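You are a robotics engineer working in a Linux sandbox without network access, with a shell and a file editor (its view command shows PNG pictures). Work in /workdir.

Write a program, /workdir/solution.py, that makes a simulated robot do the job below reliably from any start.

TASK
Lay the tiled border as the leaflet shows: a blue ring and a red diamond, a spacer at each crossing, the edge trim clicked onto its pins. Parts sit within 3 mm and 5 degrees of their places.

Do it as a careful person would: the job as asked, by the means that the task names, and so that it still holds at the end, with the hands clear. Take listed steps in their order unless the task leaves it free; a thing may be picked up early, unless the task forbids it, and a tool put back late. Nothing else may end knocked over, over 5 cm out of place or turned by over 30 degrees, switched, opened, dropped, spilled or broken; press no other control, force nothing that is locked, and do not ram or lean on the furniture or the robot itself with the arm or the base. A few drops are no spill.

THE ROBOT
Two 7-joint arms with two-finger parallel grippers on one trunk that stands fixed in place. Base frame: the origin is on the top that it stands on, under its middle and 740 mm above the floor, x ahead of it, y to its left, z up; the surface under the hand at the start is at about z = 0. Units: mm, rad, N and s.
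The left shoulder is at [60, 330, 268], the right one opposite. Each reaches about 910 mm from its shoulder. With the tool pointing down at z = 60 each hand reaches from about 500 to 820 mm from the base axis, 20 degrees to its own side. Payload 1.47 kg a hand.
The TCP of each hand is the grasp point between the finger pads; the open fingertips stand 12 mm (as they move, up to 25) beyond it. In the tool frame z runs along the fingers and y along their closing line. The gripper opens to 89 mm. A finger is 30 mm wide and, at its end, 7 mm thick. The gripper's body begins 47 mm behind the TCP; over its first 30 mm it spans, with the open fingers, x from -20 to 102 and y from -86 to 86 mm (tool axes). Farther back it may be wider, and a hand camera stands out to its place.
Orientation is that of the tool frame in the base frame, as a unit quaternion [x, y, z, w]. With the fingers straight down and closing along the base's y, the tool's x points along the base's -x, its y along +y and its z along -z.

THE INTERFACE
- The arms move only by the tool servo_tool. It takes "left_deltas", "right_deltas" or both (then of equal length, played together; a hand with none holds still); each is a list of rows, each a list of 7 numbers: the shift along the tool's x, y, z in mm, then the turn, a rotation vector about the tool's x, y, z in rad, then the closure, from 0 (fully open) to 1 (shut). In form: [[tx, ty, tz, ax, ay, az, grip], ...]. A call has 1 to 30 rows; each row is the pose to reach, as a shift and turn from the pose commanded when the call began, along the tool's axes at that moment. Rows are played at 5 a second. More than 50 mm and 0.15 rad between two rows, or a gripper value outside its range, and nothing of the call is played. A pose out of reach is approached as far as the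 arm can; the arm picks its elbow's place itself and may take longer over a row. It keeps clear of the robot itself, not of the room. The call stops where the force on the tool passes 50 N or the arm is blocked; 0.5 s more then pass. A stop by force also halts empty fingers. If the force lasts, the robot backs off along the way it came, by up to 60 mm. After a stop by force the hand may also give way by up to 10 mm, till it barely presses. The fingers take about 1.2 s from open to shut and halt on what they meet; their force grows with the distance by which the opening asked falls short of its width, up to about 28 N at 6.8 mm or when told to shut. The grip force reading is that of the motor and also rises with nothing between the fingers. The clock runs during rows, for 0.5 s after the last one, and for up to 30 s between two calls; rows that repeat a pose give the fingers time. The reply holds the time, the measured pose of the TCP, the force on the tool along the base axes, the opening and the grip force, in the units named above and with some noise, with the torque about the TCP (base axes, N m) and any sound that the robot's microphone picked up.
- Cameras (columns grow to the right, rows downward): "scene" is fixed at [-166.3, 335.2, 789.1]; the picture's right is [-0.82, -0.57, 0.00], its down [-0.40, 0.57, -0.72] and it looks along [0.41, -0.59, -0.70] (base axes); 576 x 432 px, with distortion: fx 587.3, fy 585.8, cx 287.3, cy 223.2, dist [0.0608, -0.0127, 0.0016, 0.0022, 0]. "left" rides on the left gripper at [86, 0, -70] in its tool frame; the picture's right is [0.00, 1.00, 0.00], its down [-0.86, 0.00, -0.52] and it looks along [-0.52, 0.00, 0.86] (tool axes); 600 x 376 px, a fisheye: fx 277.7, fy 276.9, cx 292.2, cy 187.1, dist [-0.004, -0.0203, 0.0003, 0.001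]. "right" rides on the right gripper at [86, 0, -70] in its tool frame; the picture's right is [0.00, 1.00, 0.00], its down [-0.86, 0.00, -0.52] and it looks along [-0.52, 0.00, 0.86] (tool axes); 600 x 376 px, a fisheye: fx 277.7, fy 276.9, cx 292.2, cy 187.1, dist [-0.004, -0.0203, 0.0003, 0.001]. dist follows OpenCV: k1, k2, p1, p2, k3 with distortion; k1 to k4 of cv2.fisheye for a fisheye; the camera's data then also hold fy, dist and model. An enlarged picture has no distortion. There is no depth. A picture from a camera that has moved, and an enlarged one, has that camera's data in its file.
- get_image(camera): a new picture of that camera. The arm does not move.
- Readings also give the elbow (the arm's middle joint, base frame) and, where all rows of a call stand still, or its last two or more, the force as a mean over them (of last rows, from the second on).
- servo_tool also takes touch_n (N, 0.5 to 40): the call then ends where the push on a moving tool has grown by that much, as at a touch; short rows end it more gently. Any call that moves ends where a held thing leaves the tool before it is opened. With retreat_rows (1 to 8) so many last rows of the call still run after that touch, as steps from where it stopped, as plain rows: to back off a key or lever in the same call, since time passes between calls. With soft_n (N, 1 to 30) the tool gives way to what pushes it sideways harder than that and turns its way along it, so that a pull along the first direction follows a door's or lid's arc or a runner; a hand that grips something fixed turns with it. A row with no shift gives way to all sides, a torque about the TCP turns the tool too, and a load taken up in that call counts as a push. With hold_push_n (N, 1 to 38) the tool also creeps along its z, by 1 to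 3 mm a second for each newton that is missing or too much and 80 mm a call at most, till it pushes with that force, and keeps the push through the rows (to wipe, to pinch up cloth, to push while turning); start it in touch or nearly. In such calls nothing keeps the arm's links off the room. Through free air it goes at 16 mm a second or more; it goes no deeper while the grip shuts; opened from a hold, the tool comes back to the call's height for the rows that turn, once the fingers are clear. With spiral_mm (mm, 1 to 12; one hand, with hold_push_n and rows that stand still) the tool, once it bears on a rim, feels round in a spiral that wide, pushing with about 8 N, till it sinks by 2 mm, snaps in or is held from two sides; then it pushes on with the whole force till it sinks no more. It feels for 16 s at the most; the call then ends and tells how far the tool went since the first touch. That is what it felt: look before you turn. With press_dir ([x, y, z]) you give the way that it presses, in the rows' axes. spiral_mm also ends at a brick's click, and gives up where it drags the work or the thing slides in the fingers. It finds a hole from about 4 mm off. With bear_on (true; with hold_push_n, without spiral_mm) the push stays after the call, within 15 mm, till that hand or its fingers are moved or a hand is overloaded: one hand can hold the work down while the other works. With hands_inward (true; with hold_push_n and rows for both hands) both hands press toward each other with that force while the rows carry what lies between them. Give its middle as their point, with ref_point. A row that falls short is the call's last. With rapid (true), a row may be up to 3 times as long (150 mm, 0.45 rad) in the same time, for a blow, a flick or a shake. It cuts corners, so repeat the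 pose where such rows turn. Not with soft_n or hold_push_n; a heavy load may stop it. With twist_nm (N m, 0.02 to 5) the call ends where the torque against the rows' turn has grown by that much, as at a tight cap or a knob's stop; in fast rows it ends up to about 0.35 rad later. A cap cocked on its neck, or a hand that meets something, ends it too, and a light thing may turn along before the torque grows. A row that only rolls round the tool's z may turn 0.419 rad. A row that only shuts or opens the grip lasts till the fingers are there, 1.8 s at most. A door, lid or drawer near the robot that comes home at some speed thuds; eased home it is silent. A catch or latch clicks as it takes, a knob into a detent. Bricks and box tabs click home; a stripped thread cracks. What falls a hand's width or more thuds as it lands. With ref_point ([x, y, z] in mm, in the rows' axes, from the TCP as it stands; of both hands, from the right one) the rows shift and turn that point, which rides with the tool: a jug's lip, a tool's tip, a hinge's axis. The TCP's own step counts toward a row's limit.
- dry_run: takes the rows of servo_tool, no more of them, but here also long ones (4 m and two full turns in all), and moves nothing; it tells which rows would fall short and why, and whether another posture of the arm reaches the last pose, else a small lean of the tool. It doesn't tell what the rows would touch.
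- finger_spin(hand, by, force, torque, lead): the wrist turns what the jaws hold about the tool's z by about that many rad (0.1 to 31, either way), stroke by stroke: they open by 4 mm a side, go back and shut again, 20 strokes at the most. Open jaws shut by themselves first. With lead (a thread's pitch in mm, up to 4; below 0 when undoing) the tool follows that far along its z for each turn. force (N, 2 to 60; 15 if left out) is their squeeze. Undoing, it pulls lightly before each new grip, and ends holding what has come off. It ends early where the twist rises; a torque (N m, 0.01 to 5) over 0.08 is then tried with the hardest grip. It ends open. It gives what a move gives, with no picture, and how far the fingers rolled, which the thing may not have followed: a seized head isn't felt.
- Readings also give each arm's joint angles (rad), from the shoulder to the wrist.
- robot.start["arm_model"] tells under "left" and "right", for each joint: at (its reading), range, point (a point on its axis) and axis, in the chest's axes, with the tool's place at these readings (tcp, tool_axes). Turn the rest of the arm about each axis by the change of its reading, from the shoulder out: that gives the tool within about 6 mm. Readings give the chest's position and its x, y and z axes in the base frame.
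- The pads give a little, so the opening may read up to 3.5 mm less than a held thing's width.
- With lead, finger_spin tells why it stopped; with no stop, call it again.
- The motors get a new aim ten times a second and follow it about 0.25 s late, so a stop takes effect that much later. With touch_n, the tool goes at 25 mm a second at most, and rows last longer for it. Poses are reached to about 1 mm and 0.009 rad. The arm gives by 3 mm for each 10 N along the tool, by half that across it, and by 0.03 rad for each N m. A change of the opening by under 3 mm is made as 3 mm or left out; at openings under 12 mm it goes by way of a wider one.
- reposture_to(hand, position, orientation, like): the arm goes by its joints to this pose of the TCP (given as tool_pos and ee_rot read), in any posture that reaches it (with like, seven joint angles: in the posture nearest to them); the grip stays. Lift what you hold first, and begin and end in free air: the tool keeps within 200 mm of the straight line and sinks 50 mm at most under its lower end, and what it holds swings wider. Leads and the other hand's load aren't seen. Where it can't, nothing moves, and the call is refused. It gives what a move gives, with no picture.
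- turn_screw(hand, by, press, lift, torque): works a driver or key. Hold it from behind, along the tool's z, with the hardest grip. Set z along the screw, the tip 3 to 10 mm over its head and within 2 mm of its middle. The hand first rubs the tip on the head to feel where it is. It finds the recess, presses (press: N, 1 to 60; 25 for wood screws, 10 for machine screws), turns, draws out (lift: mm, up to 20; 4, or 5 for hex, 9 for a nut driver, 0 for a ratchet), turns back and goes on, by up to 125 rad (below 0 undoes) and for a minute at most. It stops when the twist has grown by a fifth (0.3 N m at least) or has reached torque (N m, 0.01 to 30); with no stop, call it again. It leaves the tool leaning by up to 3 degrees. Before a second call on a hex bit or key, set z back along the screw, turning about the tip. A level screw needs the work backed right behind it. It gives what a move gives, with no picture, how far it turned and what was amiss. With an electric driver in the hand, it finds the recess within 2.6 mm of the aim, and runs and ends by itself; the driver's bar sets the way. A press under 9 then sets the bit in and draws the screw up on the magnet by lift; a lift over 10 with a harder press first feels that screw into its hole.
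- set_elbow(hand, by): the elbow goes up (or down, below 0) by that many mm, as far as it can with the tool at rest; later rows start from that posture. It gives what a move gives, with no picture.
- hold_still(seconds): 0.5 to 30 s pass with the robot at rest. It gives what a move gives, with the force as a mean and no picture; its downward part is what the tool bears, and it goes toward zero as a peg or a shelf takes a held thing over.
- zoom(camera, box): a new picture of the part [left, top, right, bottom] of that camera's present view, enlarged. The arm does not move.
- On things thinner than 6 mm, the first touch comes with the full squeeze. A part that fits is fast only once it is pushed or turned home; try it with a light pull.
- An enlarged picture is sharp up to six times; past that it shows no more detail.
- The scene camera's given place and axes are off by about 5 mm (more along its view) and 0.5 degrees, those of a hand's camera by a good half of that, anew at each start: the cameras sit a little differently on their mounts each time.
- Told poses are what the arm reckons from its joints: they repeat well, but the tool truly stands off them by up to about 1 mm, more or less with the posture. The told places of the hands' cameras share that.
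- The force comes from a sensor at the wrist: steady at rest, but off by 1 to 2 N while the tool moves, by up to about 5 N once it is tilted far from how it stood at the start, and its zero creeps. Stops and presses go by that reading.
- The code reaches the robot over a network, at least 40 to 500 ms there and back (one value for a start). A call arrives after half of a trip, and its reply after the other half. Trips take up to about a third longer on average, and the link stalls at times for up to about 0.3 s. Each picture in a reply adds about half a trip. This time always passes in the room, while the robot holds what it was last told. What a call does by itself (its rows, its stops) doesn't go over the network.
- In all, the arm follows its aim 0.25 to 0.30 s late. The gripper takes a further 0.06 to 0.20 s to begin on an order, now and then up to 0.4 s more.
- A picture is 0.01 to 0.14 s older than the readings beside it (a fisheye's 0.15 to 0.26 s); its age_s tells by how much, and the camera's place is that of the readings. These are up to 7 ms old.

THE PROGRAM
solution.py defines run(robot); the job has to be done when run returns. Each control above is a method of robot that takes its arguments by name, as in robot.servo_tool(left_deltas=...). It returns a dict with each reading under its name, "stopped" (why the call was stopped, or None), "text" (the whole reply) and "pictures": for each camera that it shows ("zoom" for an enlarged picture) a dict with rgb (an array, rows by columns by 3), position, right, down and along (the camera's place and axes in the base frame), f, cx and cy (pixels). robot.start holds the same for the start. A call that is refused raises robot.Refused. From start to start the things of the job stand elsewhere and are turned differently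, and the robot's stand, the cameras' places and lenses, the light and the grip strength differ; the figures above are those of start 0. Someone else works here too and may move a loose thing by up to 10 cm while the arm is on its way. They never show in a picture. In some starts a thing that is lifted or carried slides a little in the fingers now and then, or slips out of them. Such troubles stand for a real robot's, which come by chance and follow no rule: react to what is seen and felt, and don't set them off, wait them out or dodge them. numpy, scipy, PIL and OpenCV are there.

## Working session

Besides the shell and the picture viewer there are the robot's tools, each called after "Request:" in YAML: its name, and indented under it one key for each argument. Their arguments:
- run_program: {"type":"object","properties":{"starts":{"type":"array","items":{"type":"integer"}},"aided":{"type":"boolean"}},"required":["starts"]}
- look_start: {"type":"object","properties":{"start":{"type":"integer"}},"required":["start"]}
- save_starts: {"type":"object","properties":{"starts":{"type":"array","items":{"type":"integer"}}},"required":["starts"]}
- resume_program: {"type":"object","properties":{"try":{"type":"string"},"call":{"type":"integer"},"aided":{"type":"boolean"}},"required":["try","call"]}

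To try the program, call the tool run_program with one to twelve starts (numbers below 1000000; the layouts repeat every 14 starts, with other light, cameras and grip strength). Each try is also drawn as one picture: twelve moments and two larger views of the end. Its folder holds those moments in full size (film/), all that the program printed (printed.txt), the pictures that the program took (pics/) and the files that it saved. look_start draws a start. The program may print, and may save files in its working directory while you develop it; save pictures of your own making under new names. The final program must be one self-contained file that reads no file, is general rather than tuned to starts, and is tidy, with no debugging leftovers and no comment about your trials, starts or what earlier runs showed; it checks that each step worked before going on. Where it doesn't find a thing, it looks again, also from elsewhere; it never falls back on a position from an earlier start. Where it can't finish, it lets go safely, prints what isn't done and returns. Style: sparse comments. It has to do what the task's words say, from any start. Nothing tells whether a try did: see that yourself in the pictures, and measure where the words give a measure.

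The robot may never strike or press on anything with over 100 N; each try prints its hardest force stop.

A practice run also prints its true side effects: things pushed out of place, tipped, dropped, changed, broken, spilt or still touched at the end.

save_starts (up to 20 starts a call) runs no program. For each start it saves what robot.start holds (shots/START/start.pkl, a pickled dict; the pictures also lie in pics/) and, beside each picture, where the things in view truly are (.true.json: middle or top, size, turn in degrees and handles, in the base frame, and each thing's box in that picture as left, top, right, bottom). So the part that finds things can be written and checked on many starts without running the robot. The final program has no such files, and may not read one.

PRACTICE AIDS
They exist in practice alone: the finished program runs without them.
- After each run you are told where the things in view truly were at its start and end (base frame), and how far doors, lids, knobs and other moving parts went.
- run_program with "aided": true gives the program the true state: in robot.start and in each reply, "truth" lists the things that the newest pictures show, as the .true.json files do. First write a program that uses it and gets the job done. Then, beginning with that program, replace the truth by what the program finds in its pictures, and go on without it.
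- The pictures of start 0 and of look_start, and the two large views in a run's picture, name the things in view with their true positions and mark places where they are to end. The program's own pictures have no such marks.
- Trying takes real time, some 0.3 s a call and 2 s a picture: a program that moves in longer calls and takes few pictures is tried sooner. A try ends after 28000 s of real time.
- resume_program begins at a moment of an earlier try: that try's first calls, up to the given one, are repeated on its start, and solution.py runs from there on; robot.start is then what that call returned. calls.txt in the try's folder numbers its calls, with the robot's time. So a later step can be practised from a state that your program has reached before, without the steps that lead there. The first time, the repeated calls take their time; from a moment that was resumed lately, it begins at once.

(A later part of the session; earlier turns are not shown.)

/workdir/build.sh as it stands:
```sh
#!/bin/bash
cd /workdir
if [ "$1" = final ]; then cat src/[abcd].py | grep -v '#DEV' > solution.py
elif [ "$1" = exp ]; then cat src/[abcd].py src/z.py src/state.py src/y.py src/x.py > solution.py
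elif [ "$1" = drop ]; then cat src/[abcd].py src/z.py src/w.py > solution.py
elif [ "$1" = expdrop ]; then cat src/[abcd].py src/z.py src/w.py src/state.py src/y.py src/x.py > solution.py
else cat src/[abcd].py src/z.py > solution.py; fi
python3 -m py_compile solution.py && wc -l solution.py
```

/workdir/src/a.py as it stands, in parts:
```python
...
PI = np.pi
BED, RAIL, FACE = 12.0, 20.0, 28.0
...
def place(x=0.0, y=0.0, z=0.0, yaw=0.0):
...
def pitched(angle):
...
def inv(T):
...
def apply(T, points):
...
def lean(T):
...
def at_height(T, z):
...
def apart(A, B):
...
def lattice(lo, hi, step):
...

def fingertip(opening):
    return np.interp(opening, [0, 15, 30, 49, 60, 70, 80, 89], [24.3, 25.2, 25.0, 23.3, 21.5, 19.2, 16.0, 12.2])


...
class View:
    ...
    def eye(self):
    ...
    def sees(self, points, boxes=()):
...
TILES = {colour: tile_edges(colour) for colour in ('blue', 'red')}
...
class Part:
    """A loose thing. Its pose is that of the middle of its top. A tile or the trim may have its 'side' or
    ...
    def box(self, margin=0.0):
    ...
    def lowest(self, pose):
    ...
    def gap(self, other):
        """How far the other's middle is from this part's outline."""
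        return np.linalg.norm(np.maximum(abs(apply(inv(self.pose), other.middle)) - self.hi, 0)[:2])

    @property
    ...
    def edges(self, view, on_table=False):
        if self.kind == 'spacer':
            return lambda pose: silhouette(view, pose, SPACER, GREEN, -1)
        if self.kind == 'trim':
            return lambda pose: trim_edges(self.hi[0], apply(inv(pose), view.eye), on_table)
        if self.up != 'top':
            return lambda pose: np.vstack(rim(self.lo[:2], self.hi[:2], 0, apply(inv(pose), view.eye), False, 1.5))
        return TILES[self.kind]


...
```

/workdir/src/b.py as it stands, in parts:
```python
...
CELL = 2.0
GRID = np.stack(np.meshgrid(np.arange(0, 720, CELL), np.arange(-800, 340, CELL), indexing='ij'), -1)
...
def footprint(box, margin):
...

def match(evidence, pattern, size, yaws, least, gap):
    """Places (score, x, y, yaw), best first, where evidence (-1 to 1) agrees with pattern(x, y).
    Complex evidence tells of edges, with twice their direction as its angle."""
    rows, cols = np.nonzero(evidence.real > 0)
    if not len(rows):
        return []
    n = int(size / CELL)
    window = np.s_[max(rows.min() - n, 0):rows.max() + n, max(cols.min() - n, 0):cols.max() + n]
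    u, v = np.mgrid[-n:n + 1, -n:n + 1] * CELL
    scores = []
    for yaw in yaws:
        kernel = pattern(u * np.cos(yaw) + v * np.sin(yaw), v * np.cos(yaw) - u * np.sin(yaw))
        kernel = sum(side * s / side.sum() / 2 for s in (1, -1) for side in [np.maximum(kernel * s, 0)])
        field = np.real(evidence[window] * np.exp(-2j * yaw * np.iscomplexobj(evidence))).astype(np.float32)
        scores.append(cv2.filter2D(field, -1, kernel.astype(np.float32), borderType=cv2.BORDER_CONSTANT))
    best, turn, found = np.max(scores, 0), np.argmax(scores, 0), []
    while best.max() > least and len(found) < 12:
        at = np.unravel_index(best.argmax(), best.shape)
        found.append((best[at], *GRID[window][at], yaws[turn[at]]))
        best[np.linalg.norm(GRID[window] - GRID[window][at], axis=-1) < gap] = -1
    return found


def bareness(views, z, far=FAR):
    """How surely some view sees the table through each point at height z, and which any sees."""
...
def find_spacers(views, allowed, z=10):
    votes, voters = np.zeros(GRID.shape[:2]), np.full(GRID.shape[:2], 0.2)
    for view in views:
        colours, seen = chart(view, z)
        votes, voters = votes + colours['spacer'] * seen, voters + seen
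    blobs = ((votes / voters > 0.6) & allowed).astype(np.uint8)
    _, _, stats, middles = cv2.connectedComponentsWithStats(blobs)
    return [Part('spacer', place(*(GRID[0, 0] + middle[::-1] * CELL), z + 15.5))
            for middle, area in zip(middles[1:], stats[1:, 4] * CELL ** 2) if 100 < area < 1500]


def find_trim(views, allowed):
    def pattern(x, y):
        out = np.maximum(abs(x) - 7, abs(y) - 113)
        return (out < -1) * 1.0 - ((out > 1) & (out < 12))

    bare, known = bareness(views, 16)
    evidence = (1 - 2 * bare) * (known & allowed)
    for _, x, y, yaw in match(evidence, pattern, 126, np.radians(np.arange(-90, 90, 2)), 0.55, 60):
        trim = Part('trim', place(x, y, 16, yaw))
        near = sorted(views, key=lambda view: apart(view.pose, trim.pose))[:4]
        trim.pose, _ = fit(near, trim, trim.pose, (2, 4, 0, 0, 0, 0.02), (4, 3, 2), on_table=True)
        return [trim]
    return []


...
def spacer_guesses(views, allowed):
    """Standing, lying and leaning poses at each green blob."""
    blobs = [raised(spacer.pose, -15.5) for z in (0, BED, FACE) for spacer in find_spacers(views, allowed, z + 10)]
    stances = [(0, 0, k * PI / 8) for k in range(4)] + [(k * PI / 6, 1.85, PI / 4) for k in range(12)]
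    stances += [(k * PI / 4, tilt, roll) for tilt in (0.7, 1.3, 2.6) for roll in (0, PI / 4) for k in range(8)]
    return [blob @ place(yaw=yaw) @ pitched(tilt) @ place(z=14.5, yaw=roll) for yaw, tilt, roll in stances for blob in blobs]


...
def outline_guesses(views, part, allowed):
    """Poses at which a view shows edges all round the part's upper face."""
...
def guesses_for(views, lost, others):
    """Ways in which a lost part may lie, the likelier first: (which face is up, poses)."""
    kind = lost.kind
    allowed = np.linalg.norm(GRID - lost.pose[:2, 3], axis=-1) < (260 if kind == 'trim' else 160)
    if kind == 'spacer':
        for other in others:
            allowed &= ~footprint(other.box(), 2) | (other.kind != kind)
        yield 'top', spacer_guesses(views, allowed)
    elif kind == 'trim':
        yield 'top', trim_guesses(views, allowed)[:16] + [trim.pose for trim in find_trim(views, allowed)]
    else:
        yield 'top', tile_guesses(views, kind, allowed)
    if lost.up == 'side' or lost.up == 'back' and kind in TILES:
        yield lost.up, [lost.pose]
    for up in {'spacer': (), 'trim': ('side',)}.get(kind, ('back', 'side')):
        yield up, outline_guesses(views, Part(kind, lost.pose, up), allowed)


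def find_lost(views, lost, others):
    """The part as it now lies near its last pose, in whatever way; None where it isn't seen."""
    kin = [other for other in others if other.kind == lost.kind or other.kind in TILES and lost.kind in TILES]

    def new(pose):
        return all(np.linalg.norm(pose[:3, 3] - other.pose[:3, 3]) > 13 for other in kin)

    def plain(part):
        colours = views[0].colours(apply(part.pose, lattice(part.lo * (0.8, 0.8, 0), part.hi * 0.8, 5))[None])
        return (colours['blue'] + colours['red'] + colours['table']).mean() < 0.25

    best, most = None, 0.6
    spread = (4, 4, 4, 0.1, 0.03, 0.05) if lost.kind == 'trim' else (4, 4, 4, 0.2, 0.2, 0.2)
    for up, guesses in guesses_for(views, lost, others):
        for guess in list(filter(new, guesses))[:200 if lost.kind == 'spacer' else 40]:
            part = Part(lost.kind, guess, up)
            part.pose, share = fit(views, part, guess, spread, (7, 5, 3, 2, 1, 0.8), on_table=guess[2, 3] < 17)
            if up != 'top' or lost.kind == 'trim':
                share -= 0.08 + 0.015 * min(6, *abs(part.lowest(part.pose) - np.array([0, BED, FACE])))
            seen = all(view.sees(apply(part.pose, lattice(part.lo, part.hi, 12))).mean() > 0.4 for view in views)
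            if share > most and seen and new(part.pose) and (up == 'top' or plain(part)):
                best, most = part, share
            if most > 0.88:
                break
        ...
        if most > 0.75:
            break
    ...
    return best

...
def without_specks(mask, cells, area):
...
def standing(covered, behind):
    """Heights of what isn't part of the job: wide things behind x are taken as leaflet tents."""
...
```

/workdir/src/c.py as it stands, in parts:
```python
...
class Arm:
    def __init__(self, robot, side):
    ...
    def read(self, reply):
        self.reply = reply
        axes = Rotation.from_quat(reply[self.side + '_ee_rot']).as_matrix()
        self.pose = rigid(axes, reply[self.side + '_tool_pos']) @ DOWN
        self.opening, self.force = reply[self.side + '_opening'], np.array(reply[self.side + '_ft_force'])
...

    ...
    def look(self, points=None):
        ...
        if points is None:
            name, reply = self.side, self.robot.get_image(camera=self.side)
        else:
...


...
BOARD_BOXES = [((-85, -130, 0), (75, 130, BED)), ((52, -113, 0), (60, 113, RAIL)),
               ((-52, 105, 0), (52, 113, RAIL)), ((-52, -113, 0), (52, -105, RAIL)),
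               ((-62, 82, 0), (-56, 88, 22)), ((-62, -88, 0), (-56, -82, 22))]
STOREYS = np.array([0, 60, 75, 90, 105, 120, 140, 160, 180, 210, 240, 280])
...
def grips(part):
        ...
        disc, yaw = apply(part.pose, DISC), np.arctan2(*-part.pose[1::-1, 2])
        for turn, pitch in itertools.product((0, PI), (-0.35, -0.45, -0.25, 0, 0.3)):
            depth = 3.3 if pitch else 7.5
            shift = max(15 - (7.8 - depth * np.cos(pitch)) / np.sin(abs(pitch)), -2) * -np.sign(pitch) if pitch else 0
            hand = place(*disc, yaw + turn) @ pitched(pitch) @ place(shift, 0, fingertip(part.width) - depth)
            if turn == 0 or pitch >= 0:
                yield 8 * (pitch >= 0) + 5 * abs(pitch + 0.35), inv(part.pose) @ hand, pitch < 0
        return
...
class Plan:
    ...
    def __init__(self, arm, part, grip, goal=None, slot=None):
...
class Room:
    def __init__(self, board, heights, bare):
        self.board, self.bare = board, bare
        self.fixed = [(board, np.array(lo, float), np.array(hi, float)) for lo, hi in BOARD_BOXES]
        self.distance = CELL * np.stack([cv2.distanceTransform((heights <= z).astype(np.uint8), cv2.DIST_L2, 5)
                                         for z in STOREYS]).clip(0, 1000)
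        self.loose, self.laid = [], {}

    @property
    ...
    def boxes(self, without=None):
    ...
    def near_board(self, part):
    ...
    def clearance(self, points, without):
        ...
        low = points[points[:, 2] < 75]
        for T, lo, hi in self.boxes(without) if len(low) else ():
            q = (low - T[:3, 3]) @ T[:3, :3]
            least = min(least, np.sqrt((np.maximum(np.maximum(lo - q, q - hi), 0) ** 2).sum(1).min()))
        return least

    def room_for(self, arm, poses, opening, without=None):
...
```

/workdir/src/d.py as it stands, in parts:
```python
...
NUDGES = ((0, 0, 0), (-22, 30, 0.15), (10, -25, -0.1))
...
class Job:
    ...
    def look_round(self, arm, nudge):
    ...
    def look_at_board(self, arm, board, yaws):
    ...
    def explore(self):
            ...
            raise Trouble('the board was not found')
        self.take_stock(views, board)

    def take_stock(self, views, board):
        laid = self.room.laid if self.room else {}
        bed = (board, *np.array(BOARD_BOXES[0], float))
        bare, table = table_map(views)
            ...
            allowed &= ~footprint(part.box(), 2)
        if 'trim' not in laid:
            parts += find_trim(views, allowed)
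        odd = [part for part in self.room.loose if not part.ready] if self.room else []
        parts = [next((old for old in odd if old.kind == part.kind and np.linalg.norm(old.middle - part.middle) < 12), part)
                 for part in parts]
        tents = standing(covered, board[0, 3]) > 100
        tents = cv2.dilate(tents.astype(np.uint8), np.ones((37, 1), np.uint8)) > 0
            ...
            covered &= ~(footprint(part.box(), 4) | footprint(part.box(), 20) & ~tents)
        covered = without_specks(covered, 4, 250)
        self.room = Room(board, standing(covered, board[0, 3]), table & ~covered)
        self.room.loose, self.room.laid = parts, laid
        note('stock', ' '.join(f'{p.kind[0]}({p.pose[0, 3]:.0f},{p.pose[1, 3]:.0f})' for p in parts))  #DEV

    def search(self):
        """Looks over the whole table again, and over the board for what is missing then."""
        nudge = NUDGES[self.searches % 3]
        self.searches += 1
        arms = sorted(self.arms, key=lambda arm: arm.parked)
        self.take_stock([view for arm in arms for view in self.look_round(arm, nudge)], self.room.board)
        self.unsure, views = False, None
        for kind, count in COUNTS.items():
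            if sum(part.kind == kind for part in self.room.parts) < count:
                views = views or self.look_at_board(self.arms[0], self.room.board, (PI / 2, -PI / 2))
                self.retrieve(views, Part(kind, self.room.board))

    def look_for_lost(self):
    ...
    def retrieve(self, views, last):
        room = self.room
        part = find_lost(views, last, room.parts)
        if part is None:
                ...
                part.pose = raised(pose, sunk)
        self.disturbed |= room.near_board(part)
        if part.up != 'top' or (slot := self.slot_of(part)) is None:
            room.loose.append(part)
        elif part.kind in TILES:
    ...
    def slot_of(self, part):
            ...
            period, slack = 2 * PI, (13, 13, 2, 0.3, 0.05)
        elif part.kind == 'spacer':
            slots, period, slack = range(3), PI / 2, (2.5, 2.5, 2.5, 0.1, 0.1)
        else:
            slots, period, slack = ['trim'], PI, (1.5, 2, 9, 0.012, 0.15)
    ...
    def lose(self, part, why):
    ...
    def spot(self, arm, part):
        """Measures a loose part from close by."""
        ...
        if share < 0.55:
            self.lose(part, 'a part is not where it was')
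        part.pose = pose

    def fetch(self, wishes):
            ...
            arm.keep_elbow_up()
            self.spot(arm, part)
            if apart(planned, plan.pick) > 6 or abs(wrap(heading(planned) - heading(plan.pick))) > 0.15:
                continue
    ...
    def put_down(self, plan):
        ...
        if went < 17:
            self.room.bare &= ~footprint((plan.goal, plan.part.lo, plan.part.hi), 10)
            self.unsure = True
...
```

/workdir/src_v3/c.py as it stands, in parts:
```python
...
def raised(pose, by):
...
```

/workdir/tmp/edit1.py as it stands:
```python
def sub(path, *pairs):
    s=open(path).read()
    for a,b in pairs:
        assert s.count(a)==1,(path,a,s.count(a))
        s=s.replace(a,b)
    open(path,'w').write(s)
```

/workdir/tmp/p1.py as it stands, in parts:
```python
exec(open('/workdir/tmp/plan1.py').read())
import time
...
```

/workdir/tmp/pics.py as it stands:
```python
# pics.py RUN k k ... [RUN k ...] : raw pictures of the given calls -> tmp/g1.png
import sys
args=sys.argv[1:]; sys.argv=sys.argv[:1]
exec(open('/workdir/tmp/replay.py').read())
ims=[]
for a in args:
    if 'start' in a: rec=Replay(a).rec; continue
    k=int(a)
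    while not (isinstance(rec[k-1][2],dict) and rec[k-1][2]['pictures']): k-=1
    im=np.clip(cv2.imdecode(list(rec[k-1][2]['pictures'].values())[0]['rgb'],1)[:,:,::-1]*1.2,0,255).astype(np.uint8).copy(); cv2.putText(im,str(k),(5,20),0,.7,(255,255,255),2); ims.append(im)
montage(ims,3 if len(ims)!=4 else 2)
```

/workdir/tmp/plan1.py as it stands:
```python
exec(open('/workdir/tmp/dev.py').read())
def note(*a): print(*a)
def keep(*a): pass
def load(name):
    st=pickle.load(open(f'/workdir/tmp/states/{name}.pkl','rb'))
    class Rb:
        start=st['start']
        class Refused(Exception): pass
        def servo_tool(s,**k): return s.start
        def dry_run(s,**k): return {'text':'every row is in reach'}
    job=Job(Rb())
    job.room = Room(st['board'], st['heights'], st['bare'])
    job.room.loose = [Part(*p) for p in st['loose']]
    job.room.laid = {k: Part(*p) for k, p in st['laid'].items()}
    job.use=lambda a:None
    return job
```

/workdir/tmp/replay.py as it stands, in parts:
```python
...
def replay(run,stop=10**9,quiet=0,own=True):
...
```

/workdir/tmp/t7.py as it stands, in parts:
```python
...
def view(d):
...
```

```bash
cd /workdir && python3 tmp/pics.py 036_start49 317 321 328 036_start50 944 951 036_start51 486 && cat tmp/mkcases.py tmp/cases.py | head -70
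```

```text
# collects every find_lost call of the given runs -> tmp/cases/RUN_K.pkl
import sys
args=sys.argv[1:]; sys.argv=sys.argv[:1]
exec(open('/workdir/tmp/replay.py').read())
os.makedirs('/workdir/tmp/cases',exist_ok=True)
for name in args:
    src=open(glob.glob(f'/workdir/runs/{name}*/solution.py')[0]).read().split('# ---- development harness')[0]
    exec(src,globals())
    _fl=find_lost
    def find_lost(views,lost,others):
        r=_fl(views,lost,others)
        V=[dict(pic=dict(v.lens,rgb=cv2.imencode('.png',v.rgb)[1]),hand=v.hand,opening=v.opening,cam=dict(v.camera.__dict__),shift=v.shift) for v in views]
        P=lambda p:(p.kind,p.pose,getattr(p,'up','top'))
        pickle.dump(dict(views=V,lost=P(lost),others=[P(p) for p in others],board=JOB.room.board,found=None if r is None else r if isinstance(r,np.ndarray) else r.pose),open(f'/workdir/tmp/cases/{name}_{RB.k:04d}.pkl','wb'))
        return r
    replay(name,10**9,10**9,own=False); print(name,RB.k,len(RB.rec))
# cases.py [-v] [-p] pattern... : find_lost of the present source on saved cases
import sys,time
args=sys.argv[1:]; sys.argv=sys.argv[:1]
exec(open('/workdir/tmp/replay.py').read())
class RB: k=0
verbose='-v' in args; show_pics='-p' in args; args=[a for a in args if a[0]!='-']
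QUIET=0 if verbose else 1
def load(f):
    c=pickle.load(open(f,'rb')); views=[]
    for v in c['views']:
        cam=Camera(); cam.__dict__.update(v['cam'])
        view=View(dict(v['pic'],rgb=cv2.imdecode(v['pic']['rgb'],1)),v['hand'],v['opening'],cam); view.shift=v['shift']; views.append(view)
    return views,Part(*c['lost']),[Part(*p) for p in c['others']],c
def crop(view,part,centre,size=300):
    im=draw(view,[(part.edges(view,True),part.pose)] if part else [],3)
    half=(140 if (part and part.kind=='trim') else 45)
    uv=view.project(centre+ring(half,0,8))*3; lo=np.clip(uv.min(0),0,1700).astype(int); hi=np.maximum(uv.max(0).astype(int),lo+50)
    im=im[lo[1]:hi[1],lo[0]:hi[0]]
    if not im.size: return np.zeros((size,size,3),np.uint8)
    return cv2.resize(im,None,fx=size/max(im.shape),fy=size/max(im.shape),interpolation=cv2.INTER_AREA)
if args:
    ims=[]
    for f in sorted({f for a in args for f in glob.glob(f'/workdir/tmp/cases/*{a}*')}):
        views,lost,others,c=load(f); t=time.time()
        part=find_lost(views,lost,others); old=c['found']
        same=part is not None and old is not None and np.linalg.norm(part.pose[:3,3]-old[:3,3])<2 and part.up=='top'
        if not same or verbose: print(f[-16:-4],lost.kind,'old',None if old is None else show(old),'new',part and (part.up,show(part.pose)),f'{time.time()-t:.1f}s')
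        if show_pics:
            for v in views:
                im=crop(v,part,(part or lost).middle); cv2.putText(im,f[-11:-4],(3,12),0,.45,(255,255,255),1); ims.append(im)
    if ims: montage(ims,6)
```

View /workdir/tmp/g1.png

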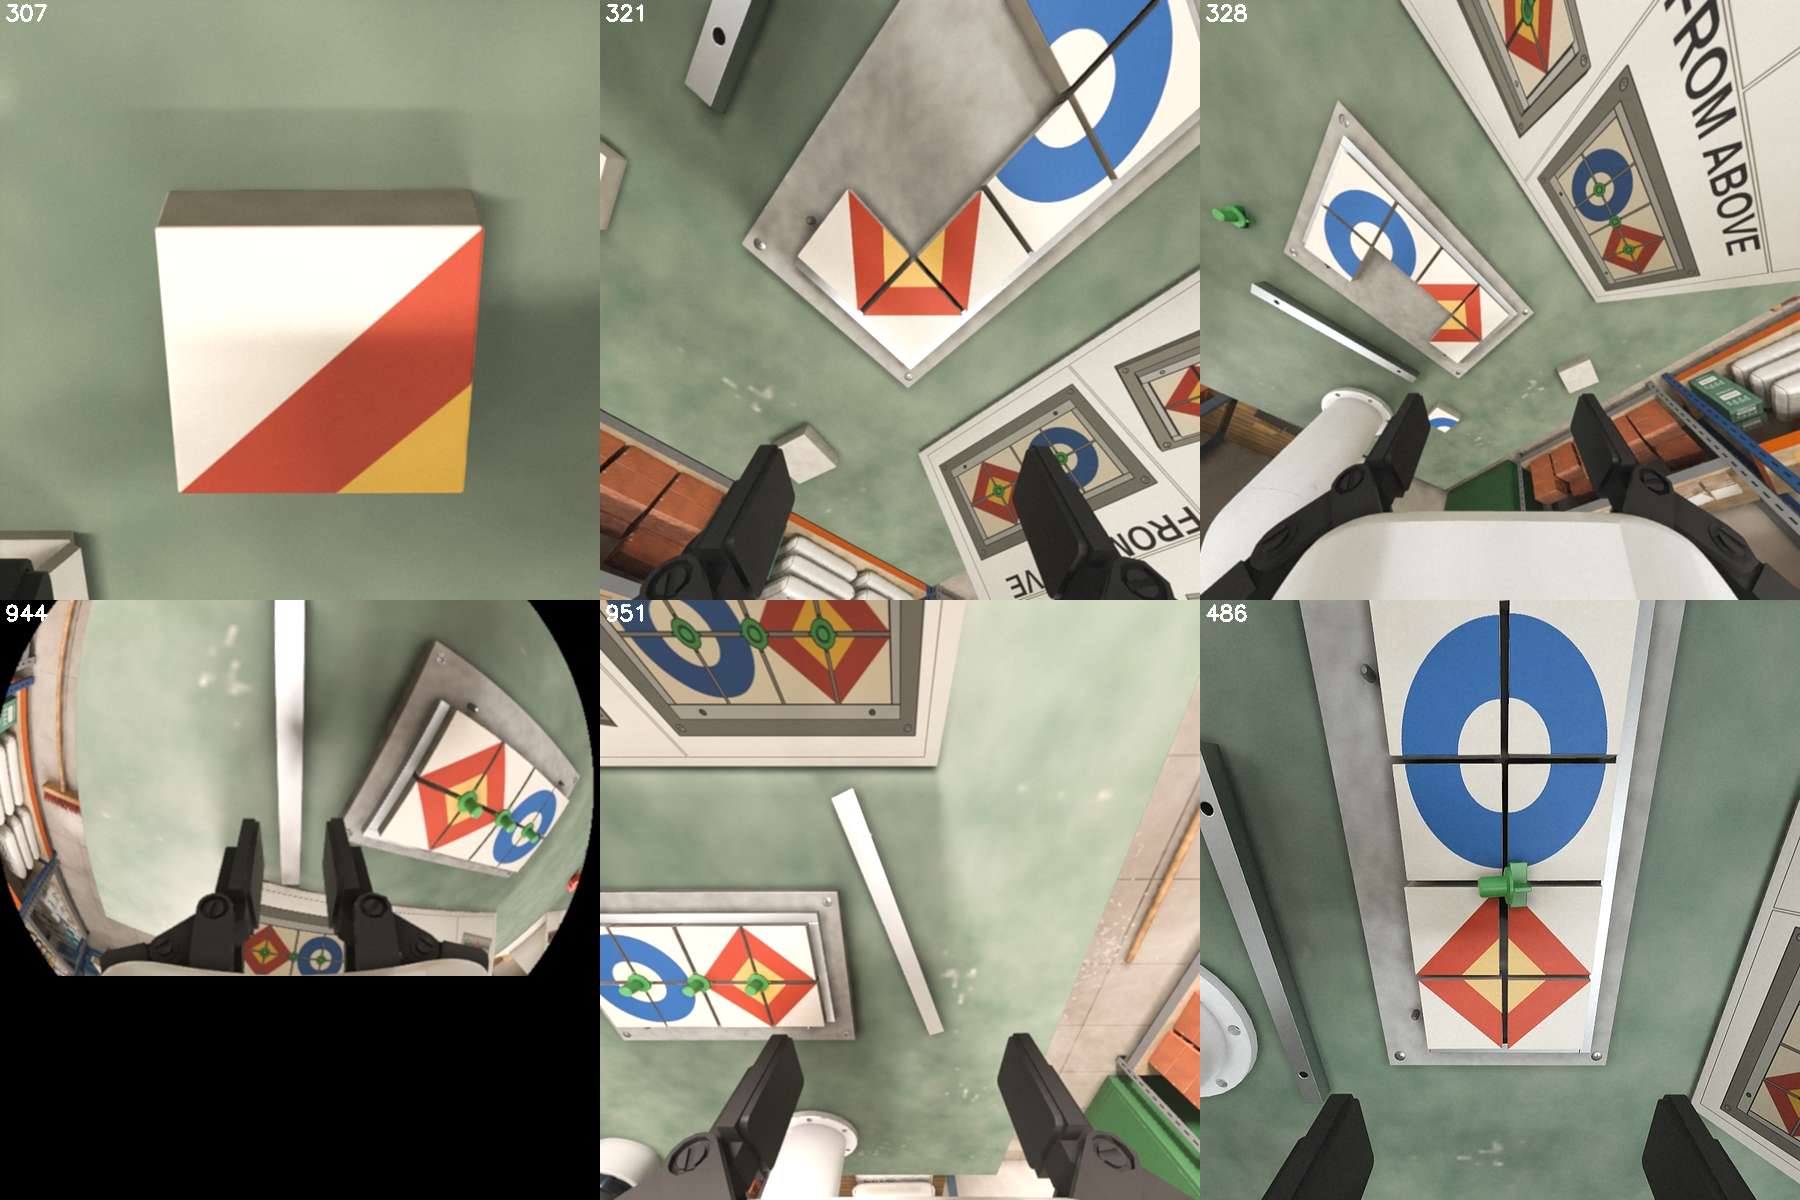

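```bash
cd /workdir && python3 tmp/mkcases.py 036_start48 036_start49 036_start50 036_start51 036_start52 036_start53 2>&1 | tail -6; ls tmp/cases | wc -l; cp -r src src_v4; python3 - <<'E'
exec(open('tmp/edit1.py').read())
sub('src/a.py',("""def fingertip(opening):""","""def distance(points, boxes):
    least = np.inf
    for T, lo, hi in boxes:
        q = (points - T[:3, 3]) @ T[:3, :3]
        least = min(least, np.sqrt((np.maximum(np.maximum(lo - q, q - hi), 0) ** 2).sum(1).min()))
    return least


def fingertip(opening):"""),
("apply(inv(pose), view.eye), False, 1.5))","apply(inv(pose), view.eye), on_table, 1.5))"))
sub('src/c.py',("""        for T, lo, hi in self.boxes(without) if len(low) else ():
            q = (low - T[:3, 3]) @ T[:3, :3]
            least = min(least, np.sqrt((np.maximum(np.maximum(lo - q, q - hi), 0) ** 2).sum(1).min()))
        return least
""","""        return min(least, distance(low, self.boxes(without))) if len(low) else least
"""),
("""        for turn, pitch in itertools.product((0, PI), (-0.35, -0.45, -0.25, 0, 0.3)):
            depth = 3.3 if pitch else 7.5
""","""        stances = ((0, -0.35, 3.3), (0.5, -0.45, 3.3), (0.5, -0.25, 3.3), (10, 0, 7.5), (11, 0.3, 3.3), (16, 0, 2))
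        for turn, (cost, pitch, depth) in itertools.product((0, PI), stances):
"""),
("yield 8 * (pitch >= 0) + 5 * abs(pitch + 0.35), inv(part.pose) @ hand, pitch < 0","yield cost, inv(part.pose) @ hand, pitch < 0"))
sub('src/b.py',("""def find_trim(views, allowed):
    def pattern(x, y):
        out = np.maximum(abs(x) - 7, abs(y) - 113)
        return (out < -1) * 1.0 - ((out > 1) & (out < 12))

    bare, known = bareness(views, 16)
    evidence = (1 - 2 * bare) * (known & allowed)
    for _, x, y, yaw in match(evidence, pattern, 126, np.radians(np.arange(-90, 90, 2)), 0.55, 60):
        trim = Part('trim', place(x, y, 16, yaw))
""","""def table_guesses(views, part, allowed):
    \"\"\"Poses at which the part's upper face has bare table all round it.\"\"\"
    def pattern(x, y):
        out = np.maximum(abs(x) - part.hi[0], abs(y) - part.hi[1])
        return (out < -1) * 1.0 - ((out > 1) & (out < 12))

    bare, known = bareness(views, part.height)
    evidence, yaws = (1 - 2 * bare) * (known & allowed), np.radians(np.arange(-90, 90, 2))
    return [place(x, y, part.height, yaw) for _, x, y, yaw in match(evidence, pattern, part.hi[1] + 13, yaws, 0.55, 60)]


def find_trim(views, allowed):
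    for pose in table_guesses(views, Part('trim', np.eye(4)), allowed):
        trim = Part('trim', pose)
"""),
("""(260 if kind == 'trim' else 160)""","""(260 if kind == 'trim' else 200)"""),
("""        yield up, outline_guesses(views, Part(kind, lost.pose, up), allowed)
""","""        part = Part(kind, lost.pose, up)
        yield up, table_guesses(views, part, allowed) + outline_guesses(views, part, allowed)
"""),
("def find_lost(views, lost, others):","def find_lost(views, lost, others, boxes):"),
("""    def plain(part):
        colours = views[0].colours(apply(part.pose, lattice(part.lo * (0.8, 0.8, 0), part.hi * 0.8, 5))[None])
        return (colours['blue'] + colours['red'] + colours['table']).mean() < 0.25
""","""    def plausible(part):
        if np.mean([view.sees(apply(part.pose, lattice(part.lo, part.hi, 12))).mean() for view in views]) < 0.6:
            return False
        if part.kind != 'spacer' and distance(apply(part.pose, lattice(part.lo + 5, part.hi - 5, 8)), boxes) == 0:
            return False
        face = apply(part.pose, lattice(part.lo * (0.8, 0.8, 0), part.hi * 0.8, 5))
        colours = max(views, key=lambda view: view.sees(face).sum()).colours(face[None])
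        return part.up == 'top' or (colours['blue'] + colours['red'] + colours['table']).mean() < 0.25
"""),
("""on_table=guess[2, 3] < 17)""","""on_table=part.lowest(guess) < 1)"""),
("""            seen = all(view.sees(apply(part.pose, lattice(part.lo, part.hi, 12))).mean() > 0.4 for view in views)
            if share > most and seen and new(part.pose) and (up == 'top' or plain(part)):
""","""            if share > most and new(part.pose) and plausible(part):
"""))
sub('src/d.py',("find_lost(views, last, room.parts)","find_lost(views, last, room.parts, room.boxes())"),
("""        elif part.kind == 'spacer':
            guesses = [part.pose @ place(yaw=k * PI / 8) for k in (0, 2, 1, -1)]
""","""        elif part.kind == 'trim' or part.up != 'top':
            spread = (4, 4, 0.7, 0, 0, 0.05)
        elif part.kind == 'spacer':
            guesses = [part.pose @ place(yaw=k * PI / 8) for k in (0, 2, 1, -1)]
"""),
("""            self.lose(part, 'a part is not where it was')
        part.pose = pose
""","""            self.lose(part, 'a part is not where it was')
        part.pose = at_height(pose, part.height) if part.grounded else pose
"""),
("""            self.spot(arm, part)
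""","""            self.failed[key := plan.key] += 1
            self.spot(arm, part)
            self.failed[key] -= 1
"""))
sub('tmp/cases.py',("part=find_lost(views,lost,others);","part=find_lost(views,lost,others,[(c['board'],np.array(lo,float),np.array(hi,float)) for lo,hi in BOARD_BOXES]+[p.box() for p in others]);"),
(" and part.up=='top'",""))
sub('tmp/mkcases.py',("def find_lost(views,lost,others):\n        r=_fl(views,lost,others)","def find_lost(views,lost,others,*a):\n        r=_fl(views,lost,others,*a)"))
E
sed -i 's/self.failed\[key := plan.key\] += 1/self.failed[plan.key] += 1/; s/self.failed\[key\] -= 1/self.failed[plan.key] -= 1/' src/d.py; python3 tmp/cases.py start 2>&1 | sed -E 's/(\.[0-9])[0-9]/\1/g; s/ +/ /g' | cut -c1-170
```

```text
200
Still running in the background as job /tmp/bash_jobs.1000/ef64611fad60 (pid 7333).
```

```bash
cat /tmp/bash_jobs.1000/ef64611fad60/stdout /tmp/bash_jobs.1000/ef64611fad60/stderr | head -70; cat /workdir/tmp/replay.py
```

```text
200
start42_0489 spacer old [232.9 -83.6 53.9 y12.9 l19.6] new ('top', '[271.1 -229.1 45.6 y-178.3 l45.5]') 11.5s
start42_0500 spacer old [269.0 -237.7 26.4 y-94.9 l107.9] new ('top', '[271.3 -228.9 45.5 y179.1 l46.0]') 10.9s
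start42_0544 trim old None new ('side', '[135.1 -115.3 13.4 y-1.8 l1.2]') 10.5s
start42_0573 spacer old None new ('top', '[271.0 -229.0 45.8 y-178.5 l45.9]') 5.6s
start42_0612 spacer old [306.6 -283.3 45.2 y-1.2 l4.5] new ('top', '[270.5 -228.4 45.9 y175.2 l45.3]') 10.8s
start42_0685 spacer old [257.6 -222.8 25.1 y-159.2 l105.5] new ('top', '[261.9 -230.8 44.7 y-166.0 l50.0]') 5.8s
start42_0715 spacer old None new ('top', '[261.9 -230.6 45.2 y-165.8 l50.1]') 5.7s
start42_0771 spacer old [265.3 -229.7 47.4 y4.9 l39.7] new ('top', '[263.4 -229.9 45.7 y-175.2 l46.5]') 5.7s
start42_0873 trim old None new ('side', '[135.1 -115.3 13.2 y-1.8 l1.1]') 9.9s
start42_0919 trim old None new ('side', '[135.0 -115.8 13.9 y-1.7 l0.2]') 10.4s
start42_0965 trim old None new ('side', '[135.0 -115.5 13.6 y-1.7 l0.2]') 10.0s
start42_1009 trim old None new ('side', '[135.0 -115.6 13.5 y-1.7 l0.1]') 9.5s
start42_1056 trim old None new ('side', '[134.7 -115.4 13.5 y-1.9 l1.2]') 9.2s
start43_0784 trim old None new ('side', '[227.1 -231.7 25.8 y0.1 l1.0]') 11.4s
start43_0813 trim old None new ('side', '[227.0 -232.0 25.6 y0.0 l0.8]') 7.4s
start43_0845 trim old None new ('side', '[227.2 -230.9 26.0 y0.2 l0.8]') 8.9s
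start43_0876 trim old [237.2 -231.8 26.2 y0.0 l53.6] new ('side', '[227.2 -232.5 26.0 y0.1 l0.4]') 8.9s
start43_0907 trim old None new ('side', '[227.1 -232.5 26.0 y-0.0 l0.7]') 9.0s
start45_0205 blue old None new ('back', '[342.8 -70.0 25.9 y70.1 l18.1]') 2.7s
start45_0234 blue old None new None 3.8s
start45_0486 blue old None new None 4.2s
start45_0516 blue old None new None 4.1s
start45_0547 blue old None new None 4.0s
start45_0577 blue old None new ('side', '[186.7 -180.1 49.9 y4.7 l19.1]') 4.2s
start45_0608 blue old None new None 4.4s
start45_0640 blue old None new None 4.2s
start46_0820 trim old [295.4 -278.9 28.7 y0.2 l6.4] new ('side', '[296.0 -284.3 29.0 y-0.3 l2.9]') 11.9s
start46_0849 trim old [293.8 -279.7 29.0 y179.9 l0.1] new ('side', '[294.6 -285.0 29.5 y-1.0 l5.9]') 9.5s
start47_0692 trim old [242.9 -230.3 15.8 y1.4 l0.2] new ('side', '[228.2 -231.8 26.0 y-0.9 l1.1]') 10.2s
start47_0752 trim old None new ('side', '[228.3 -230.5 26.1 y-0.8 l0.6]') 9.7s
start47_0784 trim old None new ('side', '[228.6 -232.3 26.4 y-1.1 l0.7]') 9.0s
start47_0815 trim old None new ('side', '[228.3 -230.5 26.2 y-0.7 l0.8]') 8.8s
start47_0845 trim old None new ('side', '[228.5 -232.1 26.4 y-1.1 l0.7]') 8.6s
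start47_0876 trim old [239.7 -204.9 57.9 y-0.6 l2.6] new ('side', '[228.4 -230.4 26.5 y-0.7 l0.8]') 8.5s
start48_0529 spacer old None new ('top', '[263.1 -65.6 5.5 y-87.3 l106.9]') 3.1s
start48_0536 spacer old [262.9 -63.6 3.1 y-87.8 l109.6] new ('top', '[262.6 -61.3 0.7 y-96.6 l116.8]') 3.3s
start49_0321 red old None new ('back', '[412.6 -542.3 16.5 y76.4 l0.7]') 4.3s
start49_0328 red old [335.9 -385.9 50.7 y89.3 l12.2] new ('back', '[412.7 -542.8 15.3 y76.3 l0.8]') 3.7s
start49_0340 red old [387.0 -383.0 49.8 y90.1 l5.4] new ('back', '[411.9 -542.0 17.3 y76.1 l0.5]') 3.7s
start49_0358 red old None new ('back', '[412.4 -542.1 16.3 y-13.5 l0.7]') 3.6s
start49_0364 red old [388.3 -313.4 45.6 y0.2 l9.7] new ('back', '[412.7 -542.7 15.8 y76.1 l1.1]') 4.0s
start49_0375 red old [404.8 -306.6 48.2 y0.0 l14.7] new None 7.1s
start49_0392 red old None new None 7.1s
start49_0399 red old [342.3 -375.3 48.8 y89.8 l17.3] new ('side', '[243.5 -312.4 53.1 y7.8 l13.2]') 8.0s
start49_0417 red old None new ('back', '[412.6 -542.6 15.9 y76.0 l0.1]') 3.6s
start49_0423 red old [388.5 -299.5 13.5 y178.2 l4.2] new ('back', '[412.6 -542.8 16.2 y-13.8 l1.4]') 4.1s
start49_0526 red old None new ('side', '[227.0 -226.0 50.0 y2.4 l17.4]') 4.6s
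start49_0556 red old None new ('side', '[226.7 -220.0 50.2 y3.2 l17.4]') 4.1s
start49_0586 red old None new ('side', '[226.8 -224.0 50.1 y3.2 l17.4]') 4.0s
start49_0618 red old None new ('side', '[227.1 -222.0 49.9 y3.2 l17.2]') 4.8s
start49_0649 red old None new ('side', '[227.0 -221.7 50.1 y3.6 l17.4]') 4.8s
start49_0680 red old None new ('side', '[226.9 -224.2 50.0 y3.1 l17.3]') 5.1s
start49_0711 red old None new ('side', '[226.7 -222.0 50.1 y3.2 l17.4]') 5.0s
start49_0743 red old None new ('side', '[226.9 -226.0 50.0 y2.6 l17.4]') 4.8s
start49_0774 red old None new ('side', '[226.9 -221.6 50.4 y2.4 l17.5]') 5.2s
# usage: replay.py RUN [out picture numbers...]; replays recorded replies through the present src
exec(open('/workdir/tmp/dev.py').read())
import os
def note(*a): print(f'{RB.k:3d}',*a) if RB.k>=QUIET else None
def show(T): return f'[{T[0,3]:.2f} {T[1,3]:.2f} {T[2,3]:.2f} y{np.degrees(heading(T)):.2f} l{np.degrees(lean(T)):.1f}]'
def brief(r): return ' | '.join(l for l in r['text'].split('\n') if not l.startswith(('left_', 'right_', 'chest', 'time')) and 'joints allow' not in l)[:260]
KEPT={}; QUIET=0
def keep(view,items): KEPT.setdefault(RB.k,(view,[]))[1].extend(items)
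class End(BaseException): pass
class Replay:
    class Refused(Exception): pass
    def __init__(s,run,stop=10**9):
        s.start,s.rec=pickle.load(open(glob.glob(f'/workdir/runs/{run}*/rec.pkl')[0],'rb')); s.k=0; s.stop=stop
    def __getattr__(s,name):
        def call(**kw):
            if s.k>=min(len(s.rec),s.stop) or s.rec[s.k][0]!=name: print('replay ends at',s.k,name); raise End()
            r=s.rec[s.k][2]; s.k+=1
            if isinstance(r,str): raise s.Refused(r)
            r=dict(r); r['pictures']={k:dict(p,rgb=cv2.imdecode(p['rgb'],1)) for k,p in r['pictures'].items()}
            return r
        return call
def replay(run,stop=10**9,quiet=0,own=True):
    global RB,JOB,QUIET
    if own: exec(open(glob.glob(f'/workdir/runs/{run}*/solution.py')[0]).read().split('# ---- development harness')[0],globals())
    QUIET=quiet; RB=Replay(run,stop); JOB=Job(RB)
    inj={int(l.split()[0]) for l in open(glob.glob(f'/workdir/runs/{run}*/log.txt')[0]) if 'INJECT' in l}
    play=Arm.play
    def faulty(self,path,**o):
        if RB.k+1 in inj:
            play(self,path); self.aim=self.pose; b=getattr(self,'behind',None); self.ask(0); play(self,[self.aim]*3); self.behind=b; return False
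        return play(self,path,**o)
    Arm.play=faulty
    try:
        import io,contextlib as cl
        with cl.redirect_stdout(io.StringIO() if quiet>10**8 else sys.stdout): JOB.work()
    except End: pass
    except Trouble as t: print('Trouble',t)
    return JOB
def pic(k,scale=1,marks=True):
    view,items=KEPT[k]; im=None
    for rows,T,boxes in items if marks else []: im=draw(view,[(rows,T)],scale,im,boxes)
    if im is None: im=draw(view,[],scale)
    cv2.putText(im,str(k),(5,20),0,.7,(255,255,255),2); return im
def raw(run,ks,cols=3):
    rec=Replay(run).rec; ims=[]
    for k in ks:
        im=np.clip(cv2.imdecode(list(rec[k-1][2]['pictures'].values())[0]['rgb'],1)[:,:,::-1]*1.2,0,255).astype(np.uint8).copy(); cv2.putText(im,str(k),(5,20),0,.7,(255,255,255),2); ims.append(im)
    montage(ims,cols)
if __name__=='__main__' and len(sys.argv)>1:
    ks=[int(a) for a in sys.argv[2:]]
    replay(sys.argv[1],max(ks) if ks else 10**9,min(ks) if ks else 0)
    if ks: montage([pic(k) for k in ks if k in KEPT],3)
```

```bash
cd /workdir && python3 - <<'E'
exec(open('tmp/edit1.py').read())
sub('src/b.py',("""                share -= 0.08 + 0.015 * min(6, *abs(part.lowest(part.pose) - np.array([0, BED, FACE])))
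""","""                share -= 0.08 + 0.015 * min(6, *abs(part.lowest(part.pose) - np.array([0, BED, FACE])))
                share -= 0.1 * (lost.kind in TILES and lean(part.pose) > 0.1)
"""),
("""    blobs = ((votes / voters > 0.6) & allowed).astype(np.uint8)
    _, _, stats, middles = cv2.connectedComponentsWithStats(blobs)
    return [Part('spacer', place(*(GRID[0, 0] + middle[::-1] * CELL), z + 15.5))
            for middle, area in zip(middles[1:], stats[1:, 4] * CELL ** 2) if 100 < area < 1500]
""","""    return [Part('spacer', place(*middle, z + 15.5))
            for middle, area in blobs((votes / voters > 0.6) & allowed) if 100 < area < 1500]
"""),
("""def match(evidence""","""def blobs(mask):
    \"\"\"(middle, area) of each patch.\"\"\"
    _, _, stats, middles = cv2.connectedComponentsWithStats(mask.astype(np.uint8))
    return list(zip(GRID[0, 0] + middles[1:, ::-1] * CELL, stats[1:, 4] * CELL ** 2))


def match(evidence"""),
("""    blobs = [raised(spacer.pose, -15.5) for z in (0, BED, FACE) for spacer in find_spacers(views, allowed, z + 10)]""",
"""    spots = [raised(spacer.pose, -15.5) for z in (0, BED, FACE) for spacer in find_spacers(views, allowed, z + 10)]"""),
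("""    return [blob @ place(yaw=yaw) @ pitched(tilt) @ place(z=14.5, yaw=roll) for yaw, tilt, roll in stances for blob in blobs]""",
"""    return [spot @ place(yaw=yaw) @ pitched(tilt) @ place(z=14.5, yaw=roll)
            for yaw, tilt, roll in stances for spot in spots]"""))
sub('src/c.py',("""    def __init__(self, board, heights, bare):
        self.board, self.bare = board, bare
        self.fixed = [(board, np.array(lo, float), np.array(hi, float)) for lo, hi in BOARD_BOXES]
        self.distance = CELL * np.stack([cv2.distanceTransform((heights <= z).astype(np.uint8), cv2.DIST_L2, 5)
                                         for z in STOREYS]).clip(0, 1000)
        self.loose, self.laid = [], {}
""","""    def __init__(self, board):
        self.board, self.loose, self.laid = board, [], {}
        self.fixed = [(board, np.array(lo, float), np.array(hi, float)) for lo, hi in BOARD_BOXES]
        self.table = self.covered = self.bare = self.once_bare = np.zeros(GRID.shape[:2], bool)
        self.distance = None

    def survey(self, table, covered):
        \"\"\"Notes where the table is, and where something stands on it that isn't part of the job.\"\"\"
        self.table, self.covered, self.bare = table, covered, table & ~covered
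        self.once_bare = self.once_bare | self.bare
        heights = standing(covered, self.board[0, 3])
        self.distance = CELL * np.stack([cv2.distanceTransform((heights <= z).astype(np.uint8), cv2.DIST_L2, 5)
                                         for z in STOREYS]).clip(0, 1000)

    def newly_covered(self):
        return [middle for middle, _ in sorted(blobs(without_specks(self.covered & self.once_bare, 6, 500)),
                                               key=lambda blob: -blob[1])]
"""))
sub('src/d.py',("""        self.take_stock(views, board)

    def take_stock(self, views, board):
        laid = self.room.laid if self.room else {}
""","""        self.room = Room(board)
        self.take_stock(views)

    def take_stock(self, views):
        room, board = self.room, self.room.board
"""),
("if 'trim' not in laid:","if 'trim' not in room.laid:"),
("""        odd = [part for part in self.room.loose if not part.ready] if self.room else []
        parts = [next((old for old in odd if old.kind == part.kind and np.linalg.norm(old.middle - part.middle) < 12), part)
                 for part in parts]
""","""        odd = [part for part in room.loose if not part.ready]
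        parts = odd + [part for part in parts if all(old.gap(part) > 5 for old in odd)]
"""),
("""        covered = without_specks(covered, 4, 250)
        self.room = Room(board, standing(covered, board[0, 3]), table & ~covered)
        self.room.loose, self.room.laid = parts, laid
""","""        room.loose = parts
        room.survey(table, without_specks(covered, 4, 250))
"""),
("""        \"\"\"Looks over the whole table again, and over the board for what is missing then.\"\"\"
        nudge = NUDGES[self.searches % 3]
""","""        \"\"\"Looks over the whole table again. What is missing then may be on the board, or be an unknown shape.\"\"\"
        room, nudge = self.room, NUDGES[self.searches % 3]
"""),
("self.look_round(arm, nudge)], self.room.board)","self.look_round(arm, nudge)])"),
("""            if sum(part.kind == kind for part in self.room.parts) < count:
                views = views or self.look_at_board(self.arms[0], self.room.board, (PI / 2, -PI / 2))
                self.retrieve(views, Part(kind, self.room.board))
""","""            if sum(part.kind == kind for part in room.parts) < count:
                views = views or self.look_at_board(self.arms[0], room.board, (PI / 2, -PI / 2))
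                if not self.retrieve(views, Part(kind, room.board)) and not self.lost and (spots := room.newly_covered()):
                    self.lost = Part(kind, place(*spots[self.failed['shape'] % len(spots)]))
                    self.failed['shape'] += 1
        note('  newly covered', np.round(room.newly_covered()).tolist())  #DEV
"""),
("""        self.disturbed |= room.near_board(part)
        if part.up != 'top' or""","""        self.disturbed |= room.near_board(part)
        room.survey(room.table, room.covered & ~(footprint(part.box(), 20) & room.once_bare))
        if part.up != 'top' or"""),
("self.room.bare &= ~footprint((plan.goal, plan.part.lo, plan.part.hi), 10)","self.room.bare = self.room.bare & ~footprint((plan.goal, plan.part.lo, plan.part.hi), 10)"))
sub('src/y.py',("job.room = Room(st['board'], st['heights'], st['bare'])","job.room = Room(st['board']); job.room.survey(st['bare'] | (st['heights'] > 0), st['heights'] > 0)"))
sub('tmp/plan1.py',("job.room = Room(st['board'], st['heights'], st['bare'])","job.room = Room(st['board']); job.room.survey(st['bare'] | (st['heights'] > 0), st['heights'] > 0)"))
E
grep -n "stock" runs/036_start49/log.txt | cut -c1-60; cat tmp/dev.py | head -20
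```

```text
4: 31 stock r(263,-465) b(332,18) r(332,-99) b(169,-449) r(4
271:517 stock s(192,-56) s(228,23) s(269,-101) t(210,-247)
276:546 stock s(192,-56) s(228,23) s(270,-101) t(210,-247)
282:576 stock s(192,-56) s(228,23) s(270,-102) t(209,-247)
289:608 stock s(192,-56) s(227,23) s(269,-101) t(210,-247)
296:639 stock s(192,-55) s(228,22) s(270,-102) t(209,-247)
303:670 stock s(192,-56) s(228,23) s(269,-102) t(209,-247)
310:701 stock s(192,-56) s(227,23) s(269,-101) t(209,-247)
317:732 stock s(192,-56) s(228,22) s(270,-101) t(209,-247)
324:764 stock s(192,-56) s(228,23) s(270,-102) t(210,-248)
import sys,pickle,glob,json
for _n in 'abcd':
    try: exec(compile(open(f'/workdir/src/{_n}.py').read(),f'/workdir/src/{_n}.py','exec'))
    except FileNotFoundError: pass
np.set_printoptions(precision=2,suppress=True,linewidth=170)
sys.path.insert(0,'/workdir/tmp')
from truth import truth
def oldtool(q):
    return rigid(Rotation.from_rotvec([0,0,q[3]]).as_matrix()@Rotation.from_rotvec([q[4],q[5],0]).as_matrix()@np.diag([-1.,1,-1]),q[:3])
def oldview(p,mount=None):
    if isinstance(p,str): p=pickle.load(open(p,'rb'))
    if 'q' in p: tool=oldtool(p['q'])
    else:
        u,_,v=np.linalg.svd(np.c_[p['right'],p['down'],p['along']]); tool=rigid(u@v,p['position'])@inv(rigid(CAMERA_AXES,CAMERA_AT))
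    return View(p,tool@np.diag([-1.,1,-1,1]),p.get('opening',88.9),Camera() if mount is None else mount)
def draw(view,items,k=1.5,im=None,boxes=()):
    if im is None: im=cv2.resize(np.clip(view.rgb[:,:,::-1]*1.2,0,255).astype(np.uint8),None,fx=k,fy=k,interpolation=cv2.INTER_CUBIC)
    for rows,T in items:
        rows=rows(T) if callable(rows) else rows
        P=apply(T,rows[:,:3]); ok=view.sees(P,boxes)
```

```bash
cd /workdir && python3 - <<'E'
exec(open('tmp/edit1.py').read())
sub('src/a.py',("""        return np.linalg.norm(np.maximum(abs(apply(inv(self.pose), other.middle)) - self.hi, 0)[:2])
""","""        return distance(other.middle[None], [self.box()])
"""))
sub('src/c.py',("""        self.table = self.covered = self.bare = self.once_bare = np.zeros(GRID.shape[:2], bool)
        self.distance = None
""","""        self.once_bare = np.zeros(GRID.shape[:2], bool)
        self.survey(self.once_bare, self.once_bare)
"""))
E
cat > tmp/stocks.py <<'E'
import sys
args=sys.argv[1:]; sys.argv=sys.argv[:1]
exec(open('/workdir/tmp/replay.py').read())
for name in args:
    start,rec=pickle.load(open(glob.glob(f'/workdir/runs/{name}*/rec.pkl')[0],'rb'))
    log=open(glob.glob(f'/workdir/runs/{name}*/log.txt')[0]).read().split('\n')
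    ks=[int(l.split()[0]) for l in log if ' stock ' in l]
    exec(open('/workdir/tmp/dev.py').read())
    job=replay(name,ks[0],10**9,own=False); QUIET=0
    for k in ks[1:5]:
        views=[]
        for j in range(k-1,0,-1):
            n,kw,r=rec[j]
            if n=='get_image' and len(views)<8:
                side=kw['camera']; arm=[a for a in job.arms if a.side==side][0]
                arm.read([x[2] for x in rec[:j] if isinstance(x[2],dict) and side+'_tool_pos' in x[2]][-1])
                p=r['pictures'][side]; views.append(View(dict(p,rgb=cv2.imdecode(p['rgb'],1)),arm.pose,arm.opening,arm.camera))
        job.take_stock(views); print(name,k,np.round(job.room.newly_covered()).tolist())
E
python3 tmp/stocks.py 036_start49 036_start50 036_start51 2>&1 | cut -c1-200
```

```text
 31 stock s(192,-56) s(228,23) s(269,-101) t(210,-247)
036_start49 517 [[462.0, 297.0], [424.0, -537.0]]
 31 stock s(192,-56) s(228,23) s(270,-101) t(210,-247)
036_start49 546 [[597.0, 190.0], [64.0, 218.0], [423.0, -536.0]]
 31 stock s(192,-56) s(228,23) s(270,-102) t(209,-247)
036_start49 576 [[513.0, 234.0], [423.0, -537.0], [54.0, 232.0]]
 31 stock s(192,-56) s(227,23) s(269,-101) t(210,-247)
036_start49 608 [[466.0, 298.0], [423.0, -537.0]]
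 31 stock s(237,-145) s(281,-133) t(218,-347)
036_start50 577 [[611.0, -579.0], [469.0, 305.0]]
 31 stock s(237,-146) s(286,-122) t(218,-348)
036_start50 619 [[604.0, 196.0], [650.0, 123.0], [77.0, 230.0]]
 31 stock s(175,-39) s(243,-37) t(156,-281)
036_start51 508 [[446.0, 294.0]]
 31 stock s(175,-38) s(244,-37) t(156,-281)
036_start51 549 [[597.0, 212.0], [66.0, 221.0], [616.0, 32.0], [669.0, -313.0]]
 31 stock s(175,-39) s(243,-36) t(156,-281)
036_start51 590 [[545.0, 237.0], [639.0, 26.0], [58.0, 233.0]]
 31 stock s(175,-39) s(243,-36) t(156,-281)
036_start51 631 [[446.0, 294.0]]
```

```bash
cd /workdir && python3 - <<'E'
exec(open('tmp/edit1.py').read())
sub('src/c.py',("""        return [middle for middle, _ in sorted(blobs(without_specks(self.covered & self.once_bare, 6, 500)),
                                               key=lambda blob: -blob[1])]
""","""        spots = [place(*middle) for middle, _ in blobs(without_specks(self.covered & self.once_bare, 6, 500))]
        return sorted((spot for spot in spots if apart(spot, self.board) < 450), key=lambda spot: apart(spot, self.board))
"""))
sub('src/d.py',("self.lost = Part(kind, place(*spots[self.failed['shape'] % len(spots)]))","self.lost = Part(kind, spots[self.failed['shape'] % len(spots)])"),
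("np.round(room.newly_covered()).tolist()","*map(show, room.newly_covered())"))
E
cat >> src/w.py <<'E'
_print = print
def print(*a, **k):
    if a[:1] != ('Setback:',): _print(*a, **k)
E
./build.sh drop
```

```text
2020 solution.py
```

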